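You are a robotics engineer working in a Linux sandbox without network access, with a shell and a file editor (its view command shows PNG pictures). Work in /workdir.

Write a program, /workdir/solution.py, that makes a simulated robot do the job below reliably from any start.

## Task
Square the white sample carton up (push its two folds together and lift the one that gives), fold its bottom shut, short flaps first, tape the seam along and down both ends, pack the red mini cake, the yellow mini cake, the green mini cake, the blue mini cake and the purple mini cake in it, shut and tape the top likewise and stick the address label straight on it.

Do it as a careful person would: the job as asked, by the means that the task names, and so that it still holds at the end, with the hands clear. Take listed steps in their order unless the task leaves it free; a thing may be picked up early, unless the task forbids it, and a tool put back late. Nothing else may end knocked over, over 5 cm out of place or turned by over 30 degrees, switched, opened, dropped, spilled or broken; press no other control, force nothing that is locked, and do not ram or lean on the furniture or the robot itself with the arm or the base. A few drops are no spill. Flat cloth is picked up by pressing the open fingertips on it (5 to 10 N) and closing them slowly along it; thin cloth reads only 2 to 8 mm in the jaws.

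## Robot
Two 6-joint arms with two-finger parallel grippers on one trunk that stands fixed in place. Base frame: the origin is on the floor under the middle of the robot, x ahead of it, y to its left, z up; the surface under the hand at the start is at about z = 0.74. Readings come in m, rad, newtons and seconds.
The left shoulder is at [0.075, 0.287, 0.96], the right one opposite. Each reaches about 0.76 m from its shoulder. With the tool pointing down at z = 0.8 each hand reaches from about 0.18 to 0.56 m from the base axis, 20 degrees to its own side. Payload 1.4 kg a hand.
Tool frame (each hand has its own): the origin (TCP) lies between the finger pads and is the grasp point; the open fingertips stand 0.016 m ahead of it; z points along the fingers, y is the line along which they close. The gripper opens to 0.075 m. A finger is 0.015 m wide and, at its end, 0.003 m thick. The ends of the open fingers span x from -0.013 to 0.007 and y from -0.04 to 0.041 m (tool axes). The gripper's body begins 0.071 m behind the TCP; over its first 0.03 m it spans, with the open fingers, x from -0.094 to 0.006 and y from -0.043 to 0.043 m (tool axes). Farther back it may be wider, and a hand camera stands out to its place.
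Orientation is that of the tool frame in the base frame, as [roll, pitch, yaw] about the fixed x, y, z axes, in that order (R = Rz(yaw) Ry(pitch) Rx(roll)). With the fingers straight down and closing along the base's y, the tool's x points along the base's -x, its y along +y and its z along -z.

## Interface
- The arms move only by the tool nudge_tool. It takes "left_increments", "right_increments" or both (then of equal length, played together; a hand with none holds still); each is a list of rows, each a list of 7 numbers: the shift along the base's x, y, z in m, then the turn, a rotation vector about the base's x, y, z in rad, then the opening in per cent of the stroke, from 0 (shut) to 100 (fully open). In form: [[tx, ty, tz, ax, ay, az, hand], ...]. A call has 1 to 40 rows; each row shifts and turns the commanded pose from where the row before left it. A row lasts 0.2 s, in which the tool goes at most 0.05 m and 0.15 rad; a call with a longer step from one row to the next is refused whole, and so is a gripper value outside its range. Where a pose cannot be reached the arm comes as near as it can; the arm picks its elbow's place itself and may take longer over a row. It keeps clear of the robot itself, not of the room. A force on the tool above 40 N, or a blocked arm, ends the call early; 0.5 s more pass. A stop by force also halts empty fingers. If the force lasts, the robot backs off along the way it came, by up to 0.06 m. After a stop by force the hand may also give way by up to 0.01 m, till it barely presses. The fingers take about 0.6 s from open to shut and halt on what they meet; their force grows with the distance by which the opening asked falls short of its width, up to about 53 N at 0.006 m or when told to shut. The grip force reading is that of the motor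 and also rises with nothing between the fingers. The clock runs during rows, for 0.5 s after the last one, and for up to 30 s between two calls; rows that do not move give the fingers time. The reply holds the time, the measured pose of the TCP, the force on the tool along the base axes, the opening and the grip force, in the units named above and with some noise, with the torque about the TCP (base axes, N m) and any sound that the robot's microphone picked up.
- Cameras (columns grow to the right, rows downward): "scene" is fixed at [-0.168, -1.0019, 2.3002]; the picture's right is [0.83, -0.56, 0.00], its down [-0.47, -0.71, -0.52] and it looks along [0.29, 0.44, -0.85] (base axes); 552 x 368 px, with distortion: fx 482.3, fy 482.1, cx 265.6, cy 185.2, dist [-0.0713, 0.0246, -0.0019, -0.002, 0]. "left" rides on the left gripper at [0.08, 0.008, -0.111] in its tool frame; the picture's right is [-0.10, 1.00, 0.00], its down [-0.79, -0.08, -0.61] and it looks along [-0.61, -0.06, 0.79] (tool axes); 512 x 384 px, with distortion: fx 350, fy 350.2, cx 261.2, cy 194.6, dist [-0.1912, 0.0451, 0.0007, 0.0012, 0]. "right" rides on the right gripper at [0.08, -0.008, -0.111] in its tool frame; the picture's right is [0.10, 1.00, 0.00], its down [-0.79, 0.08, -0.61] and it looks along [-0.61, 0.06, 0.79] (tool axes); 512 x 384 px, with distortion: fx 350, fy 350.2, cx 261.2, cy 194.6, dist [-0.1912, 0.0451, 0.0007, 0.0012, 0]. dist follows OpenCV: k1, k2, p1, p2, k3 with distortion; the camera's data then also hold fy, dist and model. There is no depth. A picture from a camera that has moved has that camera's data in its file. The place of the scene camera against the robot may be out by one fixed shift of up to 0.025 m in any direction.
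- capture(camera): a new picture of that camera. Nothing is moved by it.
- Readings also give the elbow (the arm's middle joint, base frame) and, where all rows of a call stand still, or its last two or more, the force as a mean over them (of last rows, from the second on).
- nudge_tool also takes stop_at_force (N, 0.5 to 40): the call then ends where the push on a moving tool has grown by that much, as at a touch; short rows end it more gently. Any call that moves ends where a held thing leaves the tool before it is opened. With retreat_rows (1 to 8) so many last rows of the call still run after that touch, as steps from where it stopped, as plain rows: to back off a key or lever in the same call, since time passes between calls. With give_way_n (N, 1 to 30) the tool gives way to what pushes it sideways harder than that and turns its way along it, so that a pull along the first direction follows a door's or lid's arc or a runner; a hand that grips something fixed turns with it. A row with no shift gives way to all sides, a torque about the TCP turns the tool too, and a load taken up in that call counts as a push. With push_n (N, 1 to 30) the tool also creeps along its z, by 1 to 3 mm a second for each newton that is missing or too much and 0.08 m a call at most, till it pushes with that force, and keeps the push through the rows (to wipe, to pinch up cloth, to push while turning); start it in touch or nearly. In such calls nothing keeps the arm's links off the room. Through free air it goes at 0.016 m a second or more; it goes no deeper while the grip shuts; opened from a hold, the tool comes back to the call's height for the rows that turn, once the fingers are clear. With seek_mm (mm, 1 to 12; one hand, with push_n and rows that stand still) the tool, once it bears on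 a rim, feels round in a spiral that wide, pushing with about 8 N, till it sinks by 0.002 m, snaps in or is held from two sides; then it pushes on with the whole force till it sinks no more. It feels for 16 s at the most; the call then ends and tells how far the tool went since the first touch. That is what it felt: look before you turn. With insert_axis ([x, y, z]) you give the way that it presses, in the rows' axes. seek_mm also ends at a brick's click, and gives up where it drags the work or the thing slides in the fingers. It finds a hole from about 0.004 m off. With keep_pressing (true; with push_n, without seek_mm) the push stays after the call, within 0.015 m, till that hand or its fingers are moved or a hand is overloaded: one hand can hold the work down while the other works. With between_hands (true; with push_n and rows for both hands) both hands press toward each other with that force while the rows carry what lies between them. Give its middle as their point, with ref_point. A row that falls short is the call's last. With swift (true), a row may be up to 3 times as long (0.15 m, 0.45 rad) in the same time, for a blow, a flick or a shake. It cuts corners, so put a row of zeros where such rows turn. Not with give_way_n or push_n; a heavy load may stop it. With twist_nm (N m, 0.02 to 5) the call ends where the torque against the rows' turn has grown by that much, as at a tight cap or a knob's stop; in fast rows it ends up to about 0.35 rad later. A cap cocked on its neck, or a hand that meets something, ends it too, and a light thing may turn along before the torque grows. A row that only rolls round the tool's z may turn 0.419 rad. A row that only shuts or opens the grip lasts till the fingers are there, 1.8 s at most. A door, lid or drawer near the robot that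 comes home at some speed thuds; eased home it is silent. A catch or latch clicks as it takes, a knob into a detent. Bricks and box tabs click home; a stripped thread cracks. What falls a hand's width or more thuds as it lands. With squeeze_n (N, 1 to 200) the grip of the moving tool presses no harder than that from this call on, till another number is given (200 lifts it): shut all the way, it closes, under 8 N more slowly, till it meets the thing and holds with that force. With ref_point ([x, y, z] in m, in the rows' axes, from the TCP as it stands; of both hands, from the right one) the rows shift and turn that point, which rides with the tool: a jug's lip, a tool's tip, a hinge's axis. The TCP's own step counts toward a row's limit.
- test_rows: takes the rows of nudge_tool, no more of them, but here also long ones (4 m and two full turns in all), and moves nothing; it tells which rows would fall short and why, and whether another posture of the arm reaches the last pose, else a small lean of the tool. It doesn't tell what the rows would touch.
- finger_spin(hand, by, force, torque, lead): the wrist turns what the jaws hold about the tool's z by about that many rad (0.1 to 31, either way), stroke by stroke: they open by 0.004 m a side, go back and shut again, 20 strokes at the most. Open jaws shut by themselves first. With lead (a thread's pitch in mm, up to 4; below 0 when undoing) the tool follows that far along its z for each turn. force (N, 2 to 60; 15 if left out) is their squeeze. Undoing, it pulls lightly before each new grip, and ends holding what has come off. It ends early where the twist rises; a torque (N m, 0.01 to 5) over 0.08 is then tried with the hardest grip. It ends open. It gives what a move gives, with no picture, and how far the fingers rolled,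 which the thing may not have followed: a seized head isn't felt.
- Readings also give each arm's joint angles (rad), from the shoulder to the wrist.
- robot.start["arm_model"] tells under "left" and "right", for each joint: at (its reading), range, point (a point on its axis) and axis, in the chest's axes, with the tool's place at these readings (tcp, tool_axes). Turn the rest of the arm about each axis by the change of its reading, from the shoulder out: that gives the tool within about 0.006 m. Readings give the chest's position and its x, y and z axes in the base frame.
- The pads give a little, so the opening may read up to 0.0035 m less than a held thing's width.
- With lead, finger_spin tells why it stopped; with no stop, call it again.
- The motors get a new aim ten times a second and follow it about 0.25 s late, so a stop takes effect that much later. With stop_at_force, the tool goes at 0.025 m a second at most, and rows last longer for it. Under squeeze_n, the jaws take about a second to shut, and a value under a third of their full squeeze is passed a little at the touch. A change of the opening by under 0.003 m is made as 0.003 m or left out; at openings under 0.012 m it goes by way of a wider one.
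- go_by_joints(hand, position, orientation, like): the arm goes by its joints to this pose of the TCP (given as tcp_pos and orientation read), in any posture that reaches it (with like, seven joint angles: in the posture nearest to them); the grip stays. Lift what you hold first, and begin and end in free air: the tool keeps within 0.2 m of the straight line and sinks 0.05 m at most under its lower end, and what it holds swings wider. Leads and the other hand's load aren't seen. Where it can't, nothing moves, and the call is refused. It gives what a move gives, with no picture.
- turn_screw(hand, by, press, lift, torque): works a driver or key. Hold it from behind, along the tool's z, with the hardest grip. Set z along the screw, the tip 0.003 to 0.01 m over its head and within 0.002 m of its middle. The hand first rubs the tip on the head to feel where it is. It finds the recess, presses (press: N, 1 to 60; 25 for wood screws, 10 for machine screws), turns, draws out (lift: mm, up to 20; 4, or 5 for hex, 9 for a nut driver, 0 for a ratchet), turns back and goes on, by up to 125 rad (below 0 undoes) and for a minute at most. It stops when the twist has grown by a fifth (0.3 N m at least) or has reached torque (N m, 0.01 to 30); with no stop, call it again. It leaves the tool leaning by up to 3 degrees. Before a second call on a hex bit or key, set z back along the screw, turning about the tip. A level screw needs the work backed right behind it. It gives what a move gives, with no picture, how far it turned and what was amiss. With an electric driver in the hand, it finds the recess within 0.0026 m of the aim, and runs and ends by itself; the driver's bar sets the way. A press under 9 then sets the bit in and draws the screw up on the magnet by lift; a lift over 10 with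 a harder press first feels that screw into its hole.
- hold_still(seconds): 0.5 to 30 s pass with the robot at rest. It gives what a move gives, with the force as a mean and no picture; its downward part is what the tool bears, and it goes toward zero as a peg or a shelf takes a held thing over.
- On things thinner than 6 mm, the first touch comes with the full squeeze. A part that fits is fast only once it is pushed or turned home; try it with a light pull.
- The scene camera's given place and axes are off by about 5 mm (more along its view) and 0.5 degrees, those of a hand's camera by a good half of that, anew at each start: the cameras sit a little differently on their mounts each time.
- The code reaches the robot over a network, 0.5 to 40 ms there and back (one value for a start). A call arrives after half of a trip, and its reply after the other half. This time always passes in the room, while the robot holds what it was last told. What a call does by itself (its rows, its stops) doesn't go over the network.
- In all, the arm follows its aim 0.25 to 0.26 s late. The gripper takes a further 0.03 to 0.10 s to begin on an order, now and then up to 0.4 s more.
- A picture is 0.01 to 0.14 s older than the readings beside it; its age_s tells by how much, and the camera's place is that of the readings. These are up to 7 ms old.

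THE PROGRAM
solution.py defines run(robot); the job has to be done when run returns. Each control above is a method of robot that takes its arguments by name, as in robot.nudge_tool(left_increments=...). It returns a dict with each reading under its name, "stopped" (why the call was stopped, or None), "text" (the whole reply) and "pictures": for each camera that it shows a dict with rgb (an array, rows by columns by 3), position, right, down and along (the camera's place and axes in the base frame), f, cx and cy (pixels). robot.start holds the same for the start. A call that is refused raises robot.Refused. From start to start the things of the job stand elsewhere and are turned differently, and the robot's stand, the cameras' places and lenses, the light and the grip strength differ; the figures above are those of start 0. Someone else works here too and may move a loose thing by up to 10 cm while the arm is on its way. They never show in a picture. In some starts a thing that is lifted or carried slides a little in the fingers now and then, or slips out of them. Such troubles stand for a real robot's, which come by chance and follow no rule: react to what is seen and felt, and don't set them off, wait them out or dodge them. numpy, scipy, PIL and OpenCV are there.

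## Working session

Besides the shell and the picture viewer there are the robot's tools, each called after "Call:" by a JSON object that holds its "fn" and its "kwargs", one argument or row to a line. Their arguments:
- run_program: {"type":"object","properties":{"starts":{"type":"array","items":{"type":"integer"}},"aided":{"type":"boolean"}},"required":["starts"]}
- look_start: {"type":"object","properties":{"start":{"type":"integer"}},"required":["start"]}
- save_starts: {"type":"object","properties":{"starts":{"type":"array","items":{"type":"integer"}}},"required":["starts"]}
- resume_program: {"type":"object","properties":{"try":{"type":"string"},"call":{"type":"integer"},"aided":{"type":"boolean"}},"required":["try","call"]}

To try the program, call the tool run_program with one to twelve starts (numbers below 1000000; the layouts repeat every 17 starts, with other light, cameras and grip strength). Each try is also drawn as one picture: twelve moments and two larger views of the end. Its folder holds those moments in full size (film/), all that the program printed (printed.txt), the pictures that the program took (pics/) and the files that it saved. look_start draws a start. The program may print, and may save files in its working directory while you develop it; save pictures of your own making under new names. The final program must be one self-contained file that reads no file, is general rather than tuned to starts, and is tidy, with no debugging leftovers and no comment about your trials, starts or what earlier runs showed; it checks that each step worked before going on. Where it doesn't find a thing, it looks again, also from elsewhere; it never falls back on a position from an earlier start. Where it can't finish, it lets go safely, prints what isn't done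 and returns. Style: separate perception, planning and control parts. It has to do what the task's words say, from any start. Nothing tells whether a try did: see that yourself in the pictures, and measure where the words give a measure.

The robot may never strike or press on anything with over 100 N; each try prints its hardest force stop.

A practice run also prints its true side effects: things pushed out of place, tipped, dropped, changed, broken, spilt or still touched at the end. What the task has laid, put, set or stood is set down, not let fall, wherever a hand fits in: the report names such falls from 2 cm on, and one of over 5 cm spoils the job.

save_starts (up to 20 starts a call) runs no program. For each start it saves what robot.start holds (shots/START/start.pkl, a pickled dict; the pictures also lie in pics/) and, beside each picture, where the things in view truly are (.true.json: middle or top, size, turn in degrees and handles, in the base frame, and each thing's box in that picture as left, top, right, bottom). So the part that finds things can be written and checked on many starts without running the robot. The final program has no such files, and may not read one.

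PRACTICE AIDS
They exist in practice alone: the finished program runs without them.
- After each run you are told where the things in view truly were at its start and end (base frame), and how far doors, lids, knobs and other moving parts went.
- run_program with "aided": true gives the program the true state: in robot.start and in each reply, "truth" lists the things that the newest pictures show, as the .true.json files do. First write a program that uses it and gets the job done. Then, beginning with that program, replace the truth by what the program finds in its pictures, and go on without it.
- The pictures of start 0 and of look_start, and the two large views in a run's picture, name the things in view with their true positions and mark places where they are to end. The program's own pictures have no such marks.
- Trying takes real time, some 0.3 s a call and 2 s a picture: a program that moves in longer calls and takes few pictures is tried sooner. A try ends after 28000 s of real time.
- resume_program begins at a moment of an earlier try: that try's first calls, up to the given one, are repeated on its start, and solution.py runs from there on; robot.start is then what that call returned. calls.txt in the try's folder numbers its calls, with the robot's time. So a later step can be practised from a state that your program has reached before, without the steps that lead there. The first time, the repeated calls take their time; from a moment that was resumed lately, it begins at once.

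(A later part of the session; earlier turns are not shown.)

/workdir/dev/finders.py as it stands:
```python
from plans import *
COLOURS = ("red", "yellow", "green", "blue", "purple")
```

```bash
cd /workdir/dev; cat mover.py plans.py
```

```text
from search import *


class Mover(Arms):
    """Arms that find their own way among the known things."""

    def __init__(self, robot):
        super().__init__(robot)
        self.things = {"table": TABLE, "trunk": TRUNK}
        self.held = {hand: np.zeros((0, 4)) for hand in SIDE}

    def blocks(self, without=()):
        return [block for name, thing in self.things.items() if name not in without for block in thing.blocks()]

    @contextlib.contextmanager
    def ignoring(self, names):
        """Plan as if these things were gone."""
        known = self.things
        self.things = {name: thing for name, thing in known.items() if name not in names}
        try:
            yield
        finally:
            self.things = known

    def shape(self, hand, opening=None):
        return np.vstack([hand_balls(hand, self.goal[hand].opening if opening is None else opening), self.held[hand]])

    def posture(self, hand):
        return self.model[hand].joints_for(self.aimed(hand))

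    def spheres(self, hand, poses, opening=None):
        return arm_balls(self.model[hand], self.model[hand].rough_joints(np.asarray(poses)), self.shape(hand, opening))

    def room(self, hand, opening=None, without=(), alone=False):
        other = OTHER[hand]
        return Room(self.model[hand], self.shape(hand, opening), self.blocks(without), None if alone else self.spheres(other, self.aimed(other)))

    def merits(self, hand, poses, opening=None, without=(), touched=(), alone=True, ends=2):
        """How roomy each pose is: the least of joint margin (rad) and clearance (dm).
        The fingers' ends count for nothing, and the hand may come close to the touched blocks."""
        poses = np.asarray(poses)
        postures = self.model[hand].rough_joints(poses.reshape(-1, 4, 4))
        merits = joint_margin(postures)
        reached = merits > -0.05
        if reached.any():
            room = self.room(hand, opening, without, alone)
            room.in_hand = room.in_hand[ends:]
            room_merits = 10 * room.clearance(postures[reached])
            if touched:
                room_merits = np.minimum(room_merits, 0.05 + 20 * gaps(*arm_balls(room.model, postures[reached], room.in_hand), touched))
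            merits[reached] = np.minimum(merits[reached], room_merits)
        return merits.reshape(poses.shape[:-2])

    def way(self, hand, target, opening):
        q = self.model[hand].joints_for(target) if np.ndim(target) == 2 else target
        if joint_margin(q) < -0.1:
            raise Failure("a pose is beyond the reach of the %s arm" % hand)
        return self.room(hand, max(self.goal[hand].opening, opening)).route(self.posture(hand), q)

    def travel(self, targets, opening=None, **options):
        """Move hands to postures or poses, round whatever is in the way; both at once where they stay well apart."""
        opening = {hand: self.goal[hand].opening if opening is None else opening[hand] if isinstance(opening, dict) else opening for hand in targets}
        waiting = list(targets)
        while waiting:
            routes = {hand: route for hand in waiting for route in [self.way(hand, targets[hand], opening[hand])] if route}
            if not routes:
                stuck = OTHER[waiting[0]]
                if len(waiting) < 2 or norm(self.posture(stuck) - PARK[stuck]) < 0.01:
                    raise Failure("the %s arm has no free way" % waiting[0])
                self.travel({stuck: PARK[stuck]})
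                continue
            if len(routes) == 2:
                a, b = (arm_balls(self.model[hand], self.postures_along(hand, routes[hand]), self.shape(hand, STROKE)) for hand in SIDE)
                if min(gaps_between((a[0][i], a[1]), (b[0][j], b[1])).min() for i, j in (np.s_[5:, :-5], np.s_[:, :], np.s_[:-5, 5:])) < 0.03:
                    del routes["left"]
            stop = self.swing(routes, opening, **options)
            if stop:
                raise Failure("an arm was stopped on its way: %s" % stop)
            waiting = [hand for hand in waiting if hand not in routes]

    def take(self, hand, spheres, mass=0.0, centre=(0, 0, 0)):
        """From now on the hand carries these spheres and this mass, given in the tool frame."""
        self.held[hand], self.model[hand].load = spheres, (mass, np.asarray(centre, float))

    def let_go(self, hand, opening):
        self.take(hand, np.zeros((0, 4)))
        self.grip(hand, opening)
from mover import *


# =====================================================================================
# Planning: the motions of each step
# =====================================================================================
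STEEP = ATTITUDES[ATTITUDES[:, 2, 2] < -0.75]
STANDING = ("feeder", "bench", "trunk")
WORKING_YAW, TAPING_YAW, TURNING_YAW = -85 * DEG, -60 * DEG, -102 * DEG


def plan_view(arms, hand, target, direction, distance=0.42):
    """A pose from which the hand's camera looks at the target, as nearly as can be along the direction."""
    sight = unit(vec(-0.47, -0.046 * SIDE[hand], 0.88))
    options = []
    for reach in (distance, distance - 0.07):
        poses = poses_at([target], ATTITUDES, vec(0.08, 0, -0.111) + reach * sight)[0]
        options.append(poses[ATTITUDES @ sight @ unit(direction) > 0.6])
    poses = np.concatenate(options)
    merits = arms.merits(hand, poses, STROKE, alone=False, ends=0) - 0.1
    other, radii = arms.spheres(OTHER[hand], arms.aimed(OTHER[hand]))
    eyes = poses[:, :3, 3] + poses[:, :3, :3] @ vec(0.08, 0, -0.111)
    line = eyes[:, None] + np.linspace(0.1, 0.7, 7)[:, None] * (target - eyes)[:, None]
    hidden = np.clip(0.05 - gaps_between((line, np.zeros(7)), (other, radii)), 0, 0.1)
    swing = np.abs(arms.model[hand].rough_joints(poses) - arms.posture(hand)).max(1)
    liking = 0.4 * poses[:, :3, :3] @ sight @ unit(direction) - 0.025 * swing - 2 * hidden + 0.3 * np.linalg.norm(eyes - target, axis=1)
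    return best(poses, merits, "look", 0.2, np.where(merits > 0, liking, -9))


def plan_drag(arms, carton, goal, spots):
    """Closed fingertips on spots of the carton's upper side, and their paths as they take it to the goal."""
    cartons = [carton.moved_to(between(carton.T, goal, part)) for part in np.linspace(0, 1, 4)]
    poses = {hand: poses_at([c.at(*spot) for c in cartons], STEEP) for hand, spot in spots.items()}
    merits = {hand: [np.minimum(arms.merits(hand, row, 0, ("carton", "table"), c.blocks(), ends=4), -0.62 - STEEP[:, 2, 2])
                     for row, c in zip(poses[hand], cartons)] for hand in spots}
    if len(spots) == 2:
        return smoothest_pair(arms, poses, merits, 0)
    path, merit = smoothest(poses["right"], merits["right"])
    return {"right": path}, merit


def clearance(arms, points, names):
    """The least distance between points and the named things."""
    return min(block.distance(points).min() for name in names for block in arms.things[name].blocks())


def fold_tool(hand, flat, along_wall, height):
    """A closed fingertip on the middle line of the flat carton, measured from the middle of its lower long wall."""
    place, yaw = footing(flat)
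    u, tilt = heading(yaw), {"left": 32, "right": 25}[hand] * DEG
    return placed(frame(SIDE[hand] * u * np.sin(tilt) - EZ * np.cos(tilt), x=cross(u, EZ)), TIP, tf(on_table(place, yaw), (along_wall, 0, height)))


def on_arc(flat, angle):
    """The right hand on the carton's right fold when the short walls stand at this angle (degrees)."""
    return fold_tool("right", flat, LENGTH / 2 + 0.169 * np.cos(angle * DEG), 0.002 + 0.169 * np.sin(angle * DEG))


def squaring_poses(flat):
    return {"left": np.array([fold_tool("left", flat, *spot) for spot in ((-0.137, 0.004), (-0.12, 0.004), (-0.16, 0.05), (-0.22, 0.12))]),
            "right": np.array([fold_tool("right", flat, 0.31, 0.007)] + [on_arc(flat, angle) for angle in (20, 60, 100, 138)])}


def squaring_sweep(flat):
    return np.concatenate([lying_carton(*footing(flat), shear * DEG).points() for shear in (88, 0, -48)])


def standing_site(arms, yaw):
    """The pose on the table at which the standing carton is best worked on."""
    sites = [on_table((x, y), yaw) for x in np.arange(0.41, 0.5, 0.01) for y in np.arange(-0.29, -0.235, 0.01)]
    merits = []
    for site in sites:
        points = Carton(site @ pose(TOP * EZ)).points()
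        merits.append(10 * min(clearance(arms, points, STANDING), arms.things["bench"].inside(points).min() + 0.035))
    return best(sites, merits, "stand the carton", 0.25, [-norm(site[:2, 3] - (0.43, -0.24)) for site in sites])


def plan_squaring_site(arms, flat):
    """The flat carton at the nearest place where it can be squared and then stood up."""
    here, movable = footing(flat), [name for name in arms.things if name not in (*STANDING, "table")]
    sites = [here] + [(vec(x, y), yaw * DEG) for x in np.arange(0.35, 0.5, 0.02) for y in np.arange(-0.25, -0.16, 0.02) for yaw in (-100, -90, -80)]
    sites.sort(key=lambda site: norm(site[0] - here[0]) + 0.2 * abs(site[1] - here[1]))
    stand, found = standing_site(arms, WORKING_YAW), (-9, flat)
    with arms.ignoring(movable):
        for place, yaw in sites:
            there = lying_carton(place, yaw, FLAT)
            merit = 10 * min(clearance(arms, squaring_sweep(there), STANDING), arms.things["bench"].inside(np.r_[place, 0]) - 0.08)
            for hand, poses in squaring_poses(there).items():
                if merit > found[0]:
                    merit = min(merit, arms.merits(hand, poses, 0, ("table",)).min())
            if merit > found[0]:
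                merit = min(merit, plan_stand_up(arms, lying_carton(place, yaw, 0), stand, HEIGHT / 2 + FLAP)[2] + 0.05)
            if merit > found[0]:
                found = (merit, there)
            if merit > (0.06 if place is here[0] else 0.13):
                break
    require(found[0], "square the carton")
    return flat if separation(found[1], flat) < 0.012 else found[1]


def plan_stand_up(arms, carton, site, foot):
    """The right hand's path as it holds the upper flap and rolls the lying carton onto its far end, which is `foot`
    from the middle. Returns the pose that meets the flap, the path, its merit and the carton at the end."""
    corner, apex = vec(0, -(WIDTH + CARD) / 2, -foot), np.arctan2(foot + 0.05, 0.175)
    first, yaw, last = azimuth(carton.T[:3, 0]), azimuth(site[:3, 0]), tf(site, (0, corner[1], 0))
    start = tf(pose((*carton.T[:2, 3], TABLE_Z - corner[1]), lying(first)), corner)
    tips = np.r_[np.linspace(0, apex, 5), np.linspace(apex, PI / 2, 5)[1:]]
    cartons = [carton.moved_to(placed(lying(first + (yaw - first) * part) @ rx(-tip), corner, start + (last - start) * part))
               for tip, part in zip(tips, np.minimum(1, tips / apex))]
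    slopes = np.arange(0, 125, 5) * DEG
    grips = np.array([pose((0, side, 0.065), frame(vec(0, np.sin(slant * DEG), -np.cos(slant * DEG)), y=flip * EX))
                      for side in (-0.04, 0, 0.04) for slant in range(-45, 46, 15) for flip in (1, -1)])
    merits = np.full((len(tips), len(grips), len(slopes)), -1.0)
    for row, c, tip in zip(merits, cartons, tips):
        lead = np.interp(tip, [0, apex, PI / 2], [0, 18 * DEG, -25 * DEG])
        fit = (slopes - tip > lead - 1e-6) & (slopes - tip < (31 if tip == 0 else 46) * DEG)
        flaps = np.array([c.flap(FAR_FLAP, tip - slope) for slope in slopes[fit]])
        row[:, fit] = arms.merits("right", flaps[None] @ grips[:, None], 0.02, ("carton",), c.blocks((FAR_FLAP,)), ends=6)
    k, chosen, merit = roomiest(merits, 6)
    path = [c.flap(FAR_FLAP, tip - slopes[j]) @ grips[k] for c, tip, j in zip(cartons, tips, chosen)]
    return pose((carton.flap(FAR_FLAP) @ grips[k])[:3, 3], path[0][:3, :3]), path, merit, cartons[-1]


def plan_lay_down(arms, carton, ahead=0.08):
    """Both hands' paths as they hold the upside-down carton by its end walls and lay it on its far wall."""
    axis, R = vec(0, -0.065, -0.028), carton.T[:3, :3]
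    way = [(carton.at(*axis) + rise * EZ + part * ahead * R[:, 1], tip * DEG)
           for rise, part, tip in ((0, 0, 0), (0.045, 0.25, 20), (0.09, 0.4, 55), (0.092, 0.4, 75), (0.05, 1, 90))]
    cartons = [carton.moved_to(placed(R @ rx(-tip), axis, point)) for point, tip in way]
    poses, merits = {}, {}
    for hand, side in SIDE.items():
        attitudes = cone(side * R[:, 0], (15, 25, 33))
        poses[hand] = np.array([poses_at([point - side * END * R[:, 0]], attitudes @ rz(-side * tip))[0] for point, tip in way])
        merits[hand] = np.min([arms.merits(hand, row, 0, ("carton",), c.blocks(), ends=4) for row, c in zip(poses[hand], cartons)], 0)
        merits[hand] = np.minimum(merits[hand], attitudes[:, :, 2] @ R[:, 0] * side - 0.6)
    return (*best_pair(arms, poses, merits, 0), cartons[-1])


class Fold:
    """A closed fingertip that turns a flap through some angles (degrees), at a distance from its crease and to a side.
    It comes in from an entry point, which lies `rise` above the first."""

    def __init__(self, carton, key, angles, distance=0.062, side=0.0, face=1, rise=0.01):
        self.carton, self.key, self.angles, self.face, self.rise = carton, key, angles, face, rise
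        self.spot, self.path = vec(face * (CARD / 2 + 0.003), side, distance), None

    def point(self, angle):
        return tf(self.carton.flap(self.key, angle * DEG), self.spot)

    def inward(self, angle):
        return -self.face * self.carton.flap(self.key, angle * DEG)[:3, 0]

    def choices(self, arms, hand, facing, alone=True, also=()):
        """Poses by (waypoint, attitude) and their merits; the tool has to face the flap that well at the last angle."""
        poses = poses_at([self.point(self.angles[0]) + self.rise * EZ] + [self.point(angle) for angle in self.angles], ATTITUDES)
        cartons = [self.carton] * 2 + [self.carton.folded({key: angle * DEG for key in (self.key, *also)}) for angle in self.angles[1:]]
        merits = [arms.merits(hand, row, 0, ("carton",), carton.blocks(), alone) for row, carton in zip(poses, cartons)]
        merits[-1] = np.minimum(merits[-1], ATTITUDES[:, :, 2] @ self.inward(self.angles[-1]) - facing)
        return poses, merits

    @property
    def entry(self):
        return self.path[0]

    def pose(self, angle):
        return placed(along(self.path[1:], self.angles)(angle)[:3, :3], TIP, self.point(angle))

    def steps(self, first, last, force=0.0):
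        return [Step(self.pose(angle), force * self.inward(angle)) for angle in np.linspace(first, last, 5)]


def plan_spread(arms, carton, angle):
    """A fingertip inside each long flap; they bend them outward together."""
    options = []
    for side, keys in itertools.product((-0.03, -0.06, 0.0), ((NEAR_FLAP, FAR_FLAP), (FAR_FLAP, NEAR_FLAP))):
        firsts = [max(0, carton.flaps[key] / DEG) for key in keys]
        folds = {hand: Fold(carton, key, (first + 22, first, angle / 2, angle), 0.064, -side * key[2], -1, 0.04)
                 for hand, key, first in zip(SIDE, keys, firsts)}
        choices = {hand: fold.choices(arms, hand, -0.1) for hand, fold in folds.items()}
        paths, merit = smoothest_pair(arms, *({hand: choices[hand][k] for hand in SIDE} for k in (0, 1)), 0, turn=0.3)
        for hand in SIDE:
            folds[hand].path = paths[hand]
        options.append((folds, merit))
        if merit > 0.1:
            break
    return best(*zip(*options), "spread the long flaps")


def plan_squeeze(arms, carton, angles):
    """Steps of the open right hand, by angle: one finger folds the right flap in, then both squeeze it toward its wall."""
    hinge = carton.hinge(*RIGHT_FLAP)
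    tips = [tf(pose(R=ry(-angle * DEG)), (CARD / 2 + 0.003, 0, 0.058)) for angle in angles]
    widths = [max(0.056 * (angle < 90), 0.011 - 0.005 * (angle > 140) - tip[0]) for tip, angle in zip(tips, angles)]
    manners = list(itertools.product(np.arange(-0.03, 0.031, 0.015), np.arange(-20, 31, 10) * DEG, (1, -1)))
    poses = np.array([[hinge @ placed(frame(vec(0, np.sin(lean), -np.cos(lean)), y=flip * EX), TIP, tip + vec(width / 2 + 0.0015, side, 0))
                       for side, lean, flip in manners] for tip, width in zip(tips, widths)])
    touched = [carton.flap(key) for key in (NEAR_FLAP, FAR_FLAP)]
    touched = [Block(T, (-CARD / 2, CARD / 2), (-LENGTH / 2, LENGTH / 2), (0, FLAP)) for T in touched]
    merits = np.min([arms.merits("right", row, width, ("carton",), touched) for row, width in zip(poses, widths)], 0)
    k = best(range(len(manners)), merits, "fold the right flap", 0.25, [-0.05 * abs(lean) - 0.5 * abs(side) for side, lean, _ in manners])
    return {angle: Step(row[k], opening=width) for angle, row, width in zip(angles, poses, widths)}


def plan_roll(arms, stages):
    """The left hand's grip on the left end of a long flap, for stages (carton, flap). Returns it in the flap's frame."""
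    carton, key = stages[0]
    grips = np.array([pose((0, key[2] * (LENGTH / 2 - 0.02), distance), frame(vec(0, -key[2] * np.cos(slant), -np.sin(slant)), y=flip * EX))
                      for slant in np.arange(-10, 55, 5) * DEG for distance in (0.05, 0.06) for flip in (1, -1)])
    merits = [arms.merits("left", c.flap(key) @ grips, 0.004, ("carton",), c.blocks((key,))) for c, _ in stages]
    merits += [arms.merits("left", c.flap(key) @ grips @ pose((0, 0, -0.05)), 0.03, ("carton",), c.blocks((key,))) for c in (carton, stages[-1][0])]
    return best(grips, np.min(merits, 0), "take a long flap", 0.25, 0.002 * np.sum(merits, 0))


def plan_press(arms, hand, carton, spots, opening=0.0, beside=None, what="press on the carton", alone=True):
    """Fingertips that press on the shut carton at one of the spots; open ones stand astride the seam."""
    u, v, up = carton.T[:3, :3].T
    attitudes = ATTITUDES[ATTITUDES[:, 2, 2] < -0.55]
    if opening:
        attitudes = np.array([frame(u * np.sin(lean) - up * np.cos(lean), y=flip * v) for lean in np.arange(-30, 60, 5) * DEG for flip in (1, -1)])
    poses = poses_at([carton.at(x, y, TOP + 0.002) for x, y in spots], attitudes).reshape(-1, 4, 4)
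    top = [Block(carton.T, (-END, END), (-WIDTH / 2, WIDTH / 2), (-TOP, TOP))]
    merits = np.minimum(*(arms.merits(hand, T, opening, ("carton",), top, alone, ends=4) for T in (poses, pose(0.05 * EZ) @ poses)))
    if beside is not None:
        merits = kept_apart(arms, hand, poses, merits, opening, beside)
    return best(poses, merits, what, 0.25, -0.03 * poses[:, 2, 2])


def gun_grip(slant, along_handle, flip):
    return pose((along_handle, 0.032, -0.007), frame(vec(np.sin(slant * DEG), 0, -np.cos(slant * DEG)), x=flip * EX))


TAPING_GRIP = gun_grip(12, -0.188, 1)
CARRYING_GRIPS = np.array([TAPING_GRIP] + [gun_grip(slant, along_handle, -1) for slant, along_handle in ((10, -0.215), (25, -0.2), (40, -0.195))])


def gun_merits(arms, gun, grips):
    poses = gun.T @ grips
    return np.minimum(*(arms.merits("right", T, 0.045, ("gun", "table"), gun.blocks()[:2]) for T in (poses, pose(0.06 * EZ) @ poses)))


def gun_upright(carton, x, z, raised):
    """The gun with its roller at (x, z) on the seam's plane, rolling toward -x, the handle raised so many degrees from that way."""
    ahead = -unit(carton.T[:3, 0] * vec(1, 1, 0))
    return pose(carton.at(x, 0, z), frame(cross(EZ, ahead), x=-np.cos(raised * DEG) * ahead - np.sin(raised * DEG) * EZ))


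def cake_grips(tilts, yaws):
    """Poses of the tool in a cake's frame: the fingers close level, and the tool tilts about that line."""
    return np.array([pose((0, 0, 0.029), rz(yaw * DEG) @ ry(tilt * DEG) @ FINGERS_DOWN) for tilt in tilts for yaw in yaws])


CAKE_OPENING, CAKE_TILTS, CAKE_YAWS = 0.075, (-50, -40, -30, -20, -10, 0, 10, 20), range(0, 360, 15)


def cake_merits(arms, hand, name, T):
    """Merits by (tilt, yaw) of the grips on a cake that stands at T."""
    poses = T @ cake_grips(CAKE_TILTS, CAKE_YAWS)
    table = np.minimum(*(arms.merits(hand, P, CAKE_OPENING, (name,), ends=0) * 1.5 for P in (pose(0.008 * EZ) @ poses, pose(0.06 * EZ) @ poses)))
    return table.reshape(len(CAKE_TILTS), -1)


def plan_packing(arms, name, carton, spot):
    """For each tilt of the grip, the right hand's roomiest way to set a cake down on a spot in the carton: poses and merits."""
    base = carton.T @ pose((*spot, CARD / 2 - SHORT_HEIGHT / 2))
    leans = (0, -8, 8, -15, 15)
    grips = cake_grips(CAKE_TILTS, CAKE_YAWS)
    poses = np.array([[base @ turned(shifted(grip, Cake.RADIUS * abs(np.sin(lean * DEG)) * EZ), expm(cross(grip[:3, 1], EZ) * lean * DEG), (0, 0, 0.02))
                       for lean in leans] for grip in grips])
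    walls = [block for key, block in zip(range(99), carton.blocks([key for key in carton.flaps if key[0] == -1]))]
    merits = np.min([arms.merits("right", pose(rise * EZ) @ poses, 0.066, ("carton", name), walls, ends=0) for rise in (0.004, 0.04, 0.09, 0.14, 0.2)], 0)
    merits = (np.minimum(merits, 0.25) - 0.003 * np.abs(leans)).reshape(len(CAKE_TILTS), -1)
    return poses.reshape(len(CAKE_TILTS), -1, 4, 4)[np.arange(len(merits)), merits.argmax(1)], merits.max(1)


LABEL_GRIPS = np.array([pose((0.001 - Feeder.LABEL[0] / 2, 0, 0), frame(rz(skew * DEG) @ ry(pitch * DEG) @ EX, y=flip * EZ))
                        for skew in (0, -15, 15, -30, 30) for pitch in (20, 30) for flip in (1, -1)])


def label_on(carton, back=0.0, height=0.0, pitch=0.0):
    """The frame of the label as it is brought onto the middle of the carton's top, held at its left end."""
    half = Feeder.LABEL[0] / 2
    return carton.T @ pose((-half - 0.015 - back, 0, TOP + height), ry(pitch * DEG)) @ pose((half, 0, 0))


def plan_gun_move(arms, gun, places, liking, taping=False):
    """A grip on the gun and one of the places (guns) to put it; for taping, one where the taping grip fits."""
    others = [name for name in arms.things if name not in ("gun", "table")]
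    first, found = gun_merits(arms, gun, CARRYING_GRIPS), (-9, None, None)
    for k in np.argsort(-np.asarray(liking)):
        place = places[k]
        merit = 10 * min(clearance(arms, place.points(), others), arms.things["bench"].inside(tf(place.T, Gun.CENTRE)) - 0.07)
        if merit > found[0]:
            merits = gun_merits(arms, place, CARRYING_GRIPS)
            both = np.minimum(first, merits)
            merit = min(merit, both.max(), merits[0] if taping else 9)
            if merit > found[0]:
                found = (merit, CARRYING_GRIPS[both.argmax()], place)
        if found[0] > 0.08:
            break
    require(found[0], "move the tape gun")
    return found[1:]


def gun_places(yaws):
    return [Gun.lying_at((x, y), yaw * DEG) for x in np.arange(0.36, 0.53, 0.02) for y in np.arange(-0.72, -0.55, 0.02) for yaw in yaws]


def separation(a, b):
    """How far apart two places of a thing are, with turns counted in."""
    return norm(tf(a.T, a.MIDDLE) - tf(b.T, b.MIDDLE)) + 0.1 * norm(difference(a.T, b.T)[3:])


WALL_RUN, TOP_RUN = END + Gun.ROLLER, TOP + Gun.ROLLER
TAPE_PATH = [
    # roller x, z; least and most raise of the handle; force along x, z
    (WALL_RUN + 0.035, TOP - 0.055, 115, 135, 0, 0),
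    (WALL_RUN + 0.005, TOP - 0.055, 115, 135, 0, 0),
    (WALL_RUN, TOP - 0.055, 115, 135, -4.5, 0),
    (WALL_RUN, TOP - 0.03, 115, 135, -4.5, 1),
    (WALL_RUN, TOP - 0.003, 110, 130, -4, 1),
    (WALL_RUN - 0.002, TOP_RUN + 0.001, 105, 120, -2, 1),
    (END - 0.004, TOP_RUN + 0.003, 95, 110, -1, -1),
    (END - 0.016, TOP_RUN, 85, 100, -1, -7),
    (END - 0.05, TOP_RUN, 80, 100, -1, -9),
    (0.03, TOP_RUN, 80, 100, -1, -11),
    (-0.02, TOP_RUN, 70, 95, -1, -11),
    (-0.065, TOP_RUN, 60, 90, -1, -10),
    (-0.1, TOP_RUN, 50, 75, -1, -6),
    (-END + 0.003, TOP_RUN, 35, 50, -0.5, -3),
    (-WALL_RUN + 0.002, TOP_RUN - 0.003, 30, 40, 0.5, -1.5),
    (-WALL_RUN, TOP - 0.008, 25, 35, 2.5, -0.7),
    (-WALL_RUN, TOP - 0.035, 25, 30, 3.5, -0.7),
    (-WALL_RUN, TOP - 0.065, 25, 30, 3.5, -0.7)]
HAND_OVER = 9


def plan_taping(arms, carton, grip):
    """The raise of the gun's handle (degrees) at each point of the tape's path, and the least merit."""
    raises = np.arange(25, 140, 5)
    merits = []
    for x, z, least, most, _, _ in TAPE_PATH:
        row = arms.merits("right", [gun_upright(carton, x, z, raised) @ grip for raised in raises], 0.022, ("carton", "gun"), ends=0)
        merits.append([np.where((raises >= least) & (raises <= most), np.minimum(row, 0.25) - 0.0005 * np.abs(raises - (least + most) / 2), -1)])
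    _, chosen, merit = roomiest(np.array(merits), 6)
    return raises[chosen], merit
```

```bash
cd /workdir/dev; sed -n 1,250p job.py
```

```text
from finders import *


# =====================================================================================
# Control: the steps of the job
# =====================================================================================
NONE = np.zeros((0, 4))
LONG_FLAPS, SHORT_FLAPS = (NEAR_FLAP, FAR_FLAP), (LEFT_FLAP, RIGHT_FLAP)
CAKE_SPOTS = ((-0.085, 0.042), (-0.085, -0.042), (-0.035, 0), (0.015, 0.042), (0.015, -0.042))
SIGHT = {"left": unit(vec(0.25, -0.6, -0.75)), "right": unit(vec(0.4, 0.3, -0.85))}


def raised(T, height):
    return shifted(T, height * EZ)


def drawn_back(T, distance):
    return T @ pose((0, 0, -distance))


def confirm(condition, otherwise):
    if not condition:
        raise Failure(otherwise)


class Job:
    def __init__(self, robot):
        self.arms = Mover(robot)
        self.things = self.arms.things
        self.gun_home = self.gun_grip = self.gun_rest = None

    @property
    def carton(self):
        return self.things["carton"]

    # ---- looking -------------------------------------------------------------------
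    def pictures(self, cameras):
        self.arms.rest()
        return [self.arms.look(camera) for camera in cameras]

    def view_from(self, hands, target, distance=0.42):
        poses = {hand: plan_view(self.arms, hand, target, SIGHT[hand], distance) for hand in hands}
        try:
            self.arms.travel(poses, STROKE)
        except Failure:
            for hand in hands:
                self.arms.travel({hand: plan_view(self.arms, hand, target, SIGHT[hand], distance)}, STROKE)

    def see_carton(self, expected=None, hands=tuple(SIDE)):
        """Measure the carton anew; the given hands are free to move for a good view."""
        self.things["carton"] = expected = expected or self.carton
        self.view_from(hands, expected.T[:3, 3])
        self.things["carton"] = find_carton(self.pictures(("scene", *SIDE)), expected, self.arms)
        return self.carton

    def survey(self):
        views = survey(self.arms)
        self.arms.adopt(calibrate(views)[0])
        self.things.update(find_things(views, self.arms.look("scene")))

    # ---- small motions -------------------------------------------------------------
    def move(self, paths, **options):
        stop = self.arms.follow(paths, **options)
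        confirm(not stop, "an arm was stopped: %s" % stop)

    def go(self, hand, *path, **options):
        self.move({hand: path}, **options)

    def arrive(self, hand, T, **options):
        self.go(hand, T, **options)
        self.arms.settle({hand: T})

    def pinch(self, hand, what):
        self.go(hand, Step(self.arms.aimed(hand), opening=0.012), Step(self.arms.aimed(hand), opening=0), rest=4)
        confirm(0.0012 < self.arms.width(hand) < 0.009, "the %s hand has missed %s" % (hand, what))

    # ---- loose things --------------------------------------------------------------
    def pick_cake(self, hand, name, tilt):
        """Take a cake with the given tilt of the tool; returns the tool's pose in the cake's frame."""
        arms, grips = self.arms, cake_grips([CAKE_TILTS[tilt]], CAKE_YAWS)
        for _ in range(3):
            expected = self.things[name]
            swing = np.abs(arms.model[hand].rough_joints(expected.T @ grips) - arms.posture(hand)).max(1)
            grip = best(grips, cake_merits(arms, hand, name, expected.T)[tilt], "take the %s cake" % name, 0.15, -0.005 * swing)
            arms.travel({hand: raised(expected.T @ grip, 0.06)}, CAKE_OPENING)
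            cake = self.things[name] = find_cake(self.pictures([hand]), name, expected)
            if norm(cake.T[:3, 3] - expected.T[:3, 3]) < 0.012:
                break
        self.go(hand, raised(cake.T @ grip, 0.04), raised(cake.T @ grip, 0.002), speed=0.08)
        arms.settle({hand: cake.T @ grip})
        arms.grip(hand, 0, 8, squeeze_n=3)
        confirm(0.044 < arms.width(hand) < 0.06, "the %s cake is not in the hand" % name)
        grip = inv(cake.T) @ arms.where(hand)
        arms.take(hand, carried(inv(grip), Cake.BALLS))
        del self.things[name]
        self.go(hand, raised(arms.aimed(hand), 0.07), speed=0.1)
        return grip

    def set_cake_down(self, hand, T, rise, opening):
        arms = self.arms
        arms.travel({hand: raised(T, rise)})
        self.arrive(hand, raised(T, min(rise, 0.08) - 0.02), speed=0.1)
        offset = arms.aimed(hand)[:3, 3] - raised(T, min(rise, 0.08) - 0.02)[:3, 3]
        self.go(hand, shifted(T, offset * vec(1, 1, 0) + 0.003 * EZ), speed=0.06)
        arms.settle({hand: T}, tries=1)
        arms.let_go(hand, opening)
        self.go(hand, raised(arms.aimed(hand), rise), speed=0.1)
        arms.grip(hand, opening, 1, squeeze_n=200)

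    def move_cake(self, name, zone, hands, to_right=False):
        """Carry a cake to a free spot clear of the zone's points; with to_right, one that the right hand reaches."""
        arms, cake = self.arms, self.things[name]
        others = [other for other in self.things if other not in (name, "table")]
        spots = [on_table((x, y)) for x in np.arange(0.22, 0.62, 0.025) for y in np.arange(-0.1, 0.34, 0.025)]
        spots = [T for T in spots if self.things["bench"].inside(T[:3, 3]) > 0.05 and Cake(T).distance(zone).min() > 0.02
                 and clearance(arms, raised(T, 0.02)[None, :3, 3], others) > Cake.RADIUS + 0.022]
        spots.sort(key=lambda T: norm(T[:2, 3] - (0.33, -0.1)) + 0.3 * norm(T[:3, 3] - cake.T[:3, 3]))
        taking, found = {hand: cake_merits(arms, hand, name, cake.T).max(1) for hand in hands}, (-9,)
        for T in spots:
            for hand in hands:
                setting = cake_merits(arms, hand, name, T)
                merits = np.minimum(np.minimum(taking[hand], setting.max(1)), 0.15) - 0.0002 * np.abs(CAKE_TILTS)
                merit = min(merits.max(), cake_merits(arms, "right", name, T)[2:].max() if to_right else 9)
                if merit > found[0]:
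                    found = (merit, hand, merits.argmax(), T, setting[merits.argmax()].argmax())
            if found[0] > 0.08:
                break
        require(found[0], "move the %s cake" % name)
        _, hand, tilt, T, yaw = found
        arms.travel({OTHER[hand]: PARK[OTHER[hand]]})
        self.pick_cake(hand, name, tilt)
        self.set_cake_down(hand, T @ cake_grips([CAKE_TILTS[tilt]], CAKE_YAWS)[yaw], 0.07, CAKE_OPENING)
        self.things[name] = Cake(T)

    def take_gun(self, grip, lift):
        arms = self.arms
        for _ in range(3):
            expected = self.things["gun"]
            self.view_from(["right"], tf(expected.T, Gun.MIDDLE), 0.36)
            gun = self.things["gun"] = find_gun(self.pictures(["right"]), expected)
            if separation(gun, expected) < 0.03:
                break
        require(gun_merits(arms, gun, grip[None])[0], "take the tape gun")
        arms.travel({"right": raised(gun.T @ grip, 0.06)}, 0.05)
        self.arrive("right", gun.T @ grip, speed=0.08)
        arms.grip("right", 0, 5, squeeze_n=200)
        confirm(0.017 < arms.width("right") < 0.027, "the tape gun is not in the hand")
        self.gun_home, self.gun_rest, self.gun_grip = self.gun_home or gun, gun, grip
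        arms.take("right", carried(inv(grip), Gun.BALLS), Gun.MASS, tf(inv(grip), Gun.CENTRE))
        del self.things["gun"]
        self.go("right", raised(gun.T @ grip, lift), speed=0.05)

    def put_gun_down(self, place):
        arms, T = self.arms, place.T @ self.gun_grip
        self.go("right", raised(T, 0.015), speed=0.08, turn=0.4)
        self.go("right", Step(T, -2 * EZ, inv(self.gun_grip)[:3, 3] / 2), speed=0.04)
        self.things["gun"], self.gun_grip = place, None
        arms.let_go("right", 0.05)
        self.go("right", raised(T, 0.06))

    def move_gun(self, places, liking, taping=False):
        grip, place = plan_gun_move(self.arms, self.things["gun"], places, liking, taping)
        self.take_gun(grip, 0.03)
        self.arms.travel({"right": raised(place.T @ grip, 0.03)}, speed=0.1, turn=0.4)
        self.put_gun_down(place)

    def stage_gun(self):
        """Lay the gun so that the hand can take it for taping."""
        if gun_merits(self.arms, self.things["gun"], TAPING_GRIP[None])[0] < 0.03:
            places = gun_places((22, 28, 34, 40))
            self.move_gun(places, [-separation(place, self.gun_home or self.things["gun"]) for place in places], True)

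    def return_gun(self):
        if self.gun_home and separation(self.things["gun"], self.gun_home) > 0.02:
            self.move_gun([self.gun_home], [0])

    # ---- the carton's place and shape ----------------------------------------------
    def drag(self, goal, spots, force):
        """Slide the carton to a pose with fingertips that press on it."""
        arms, carton = self.arms, self.carton
        paths, merit = plan_drag(arms, carton, goal, spots)
        if merit < 0:
            paths, merit = plan_drag(arms, carton, between(carton.T, goal, 0.6), {"right": np.mean(list(spots.values()), 0)})
        require(merit, "drag the carton")
        arms.travel({hand: raised(path[0], 0.04) for hand, path in paths.items()}, 0)
        self.move({hand: [raised(path[0], 0.004), Step(path[0], -force * EZ)] for hand, path in paths.items()}, speed=0.06)
        pulls = {hand: 0.3 * force * unit(tf(path[-1], TIP) - tf(path[0], TIP) + 1e-9) - force * EZ for hand, path in paths.items()}
        arms.track([{hand: [Step(path[k], pulls[hand])] for hand, path in paths.items()} for k in (1, 2, 3)], np.eye(3)[:2], speed=0.06)
        ends = {hand: arms.where(hand) for hand in paths}
        self.move({hand: [T, raised(T, 0.04)] for hand, T in ends.items()}, speed=0.1)
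        self.see_carton(carton.moved_to(goal if len(paths) == 2 else between(carton.T, goal, 0.6)))

    def make_room(self):
        """Bring the flat carton to where it can be squared, and the loose things out of its way."""
        arms = self.arms
        for _ in range(4):
            flat = self.carton
            there = plan_squaring_site(arms, flat)
            way = [flat.moved_to(between(flat.T, there.T, part)).points() for part in (0.33, 0.66)]
            hands = [arms.spheres(hand, poses, 0) for hand, poses in squaring_poses(there).items()]
            hands = [centres.reshape(-1, 3) - np.tile(radii, len(centres))[:, None] * EZ for centres, radii in hands]
            stands = [Carton(standing_site(arms, yaw) @ pose(TOP * EZ)).points() for yaw in (WORKING_YAW, TAPING_YAW, TURNING_YAW)]
            zone = np.concatenate([squaring_sweep(there)] + way * (separation(there, flat) > 0.001) + hands + stands)
            for name in COLOURS:
                if self.things[name].distance(zone).min() < 0.012:
                    self.move_cake(name, zone, SIDE)
            if clearance(arms, zone, ["gun"]) < 0.012:
                places = [place for place in gun_places((0, 12, 24, 30, 36)) if min(block.distance(zone).min() for block in place.blocks()) > 0.02]
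                self.move_gun(places, [0.2 * (gun_merits(arms, place, TAPING_GRIP[None])[0] > 0.06) - separation(place, self.things["gun"])
                                       for place in places])
            if separation(there, flat) < 0.001:
                return
            self.drag(there.T, {"left": (-0.1, 0.004, 0), "right": (0.08, 0.006, 0)}, 4)
        raise Failure("the flat carton does not come to its place")

    def lead_fold(self, flat, *stages):
        """Lead the right fold along its arc through stages (angle, force), against the left fingertip on the other fold."""
        left, steps = fold_tool("left", flat, -0.125, 0), []
        for angle, force in stages:
            T = on_arc(flat, angle)
            push = force * unit(tf(left, TIP) - tf(T, TIP))
            steps.append((Step(left, -push * vec(1, 1, 0) - 2 * EZ), Step(T, push)))
        self.move(dict(zip(SIDE, zip(*steps))), speed=0.05)
        radius = norm(tf(self.arms.where("right"), TIP) - tf(on_table(*footing(flat)), (LENGTH / 2, 0, 0)))
        confirm(radius > 0.145, "the fingertip has slipped off the fold")

    def buckle(self, flat, height):
        """Push the flat carton's folds together and lift the right one."""
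        arms, u = self.arms, heading(footing(flat)[1])
        down = {"left": fold_tool("left", flat, -0.135, 0), "right": fold_tool("right", flat, 0.309, 0)}
        arms.travel({hand: raised(T, 0.05) for hand, T in down.items()}, 0)
        self.move({hand: [raised(T, 0.008)] for hand, T in down.items()}, speed=0.08)
        arms.settle({hand: raised(T, 0.008) for hand, T in down.items()}, 0.003, 1)
        self.move({hand: [Step(raised(arms.aimed(hand), -0.008), -3 * EZ)] for hand in SIDE}, speed=0.04, rest=1)
        height += tf(arms.where("right"), TIP)[2] - TABLE_Z
        self.go("right", raised(down["right"], height))
        arms.settle({"right": fold_tool("right", flat, 0.301, height)}, 0.0007, 4)
        left, right = fold_tool("left", flat, -0.125, 0), shifted(arms.aimed("right"), -0.009 * u)
        for force, lift in ((3, 0), (12, 0), (25, 0), (25, 0.007), (25, 0.02)):
            self.move({"left": [Step(left, force * u - 2 * EZ)], "right": [Step(raised(right, lift), -force * u)]}, speed=0.03)
        self.lead_fold(flat, (15, 25), (25, 22), (35, 17))
        if norm(tf(arms.where("right"), TIP) - tf(arms.where("left"), TIP)) > 0.389:
            self.lead_fold(flat, (25, 12), (12, 8), (3, 6))
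            raise Failure("the carton has not opened")

    def meet_fold(self, flat, angle):
        """Set the fingertips on both folds of a carton that stands partly open."""
        arms, u = self.arms, heading(footing(flat)[1])
        left, right = fold_tool("left", flat, -0.137, 0), on_arc(flat, angle)
        outward = unit(heading(footing(flat)[1]) * np.cos(angle * DEG / 2) + EZ * np.sin(angle * DEG / 2))
```

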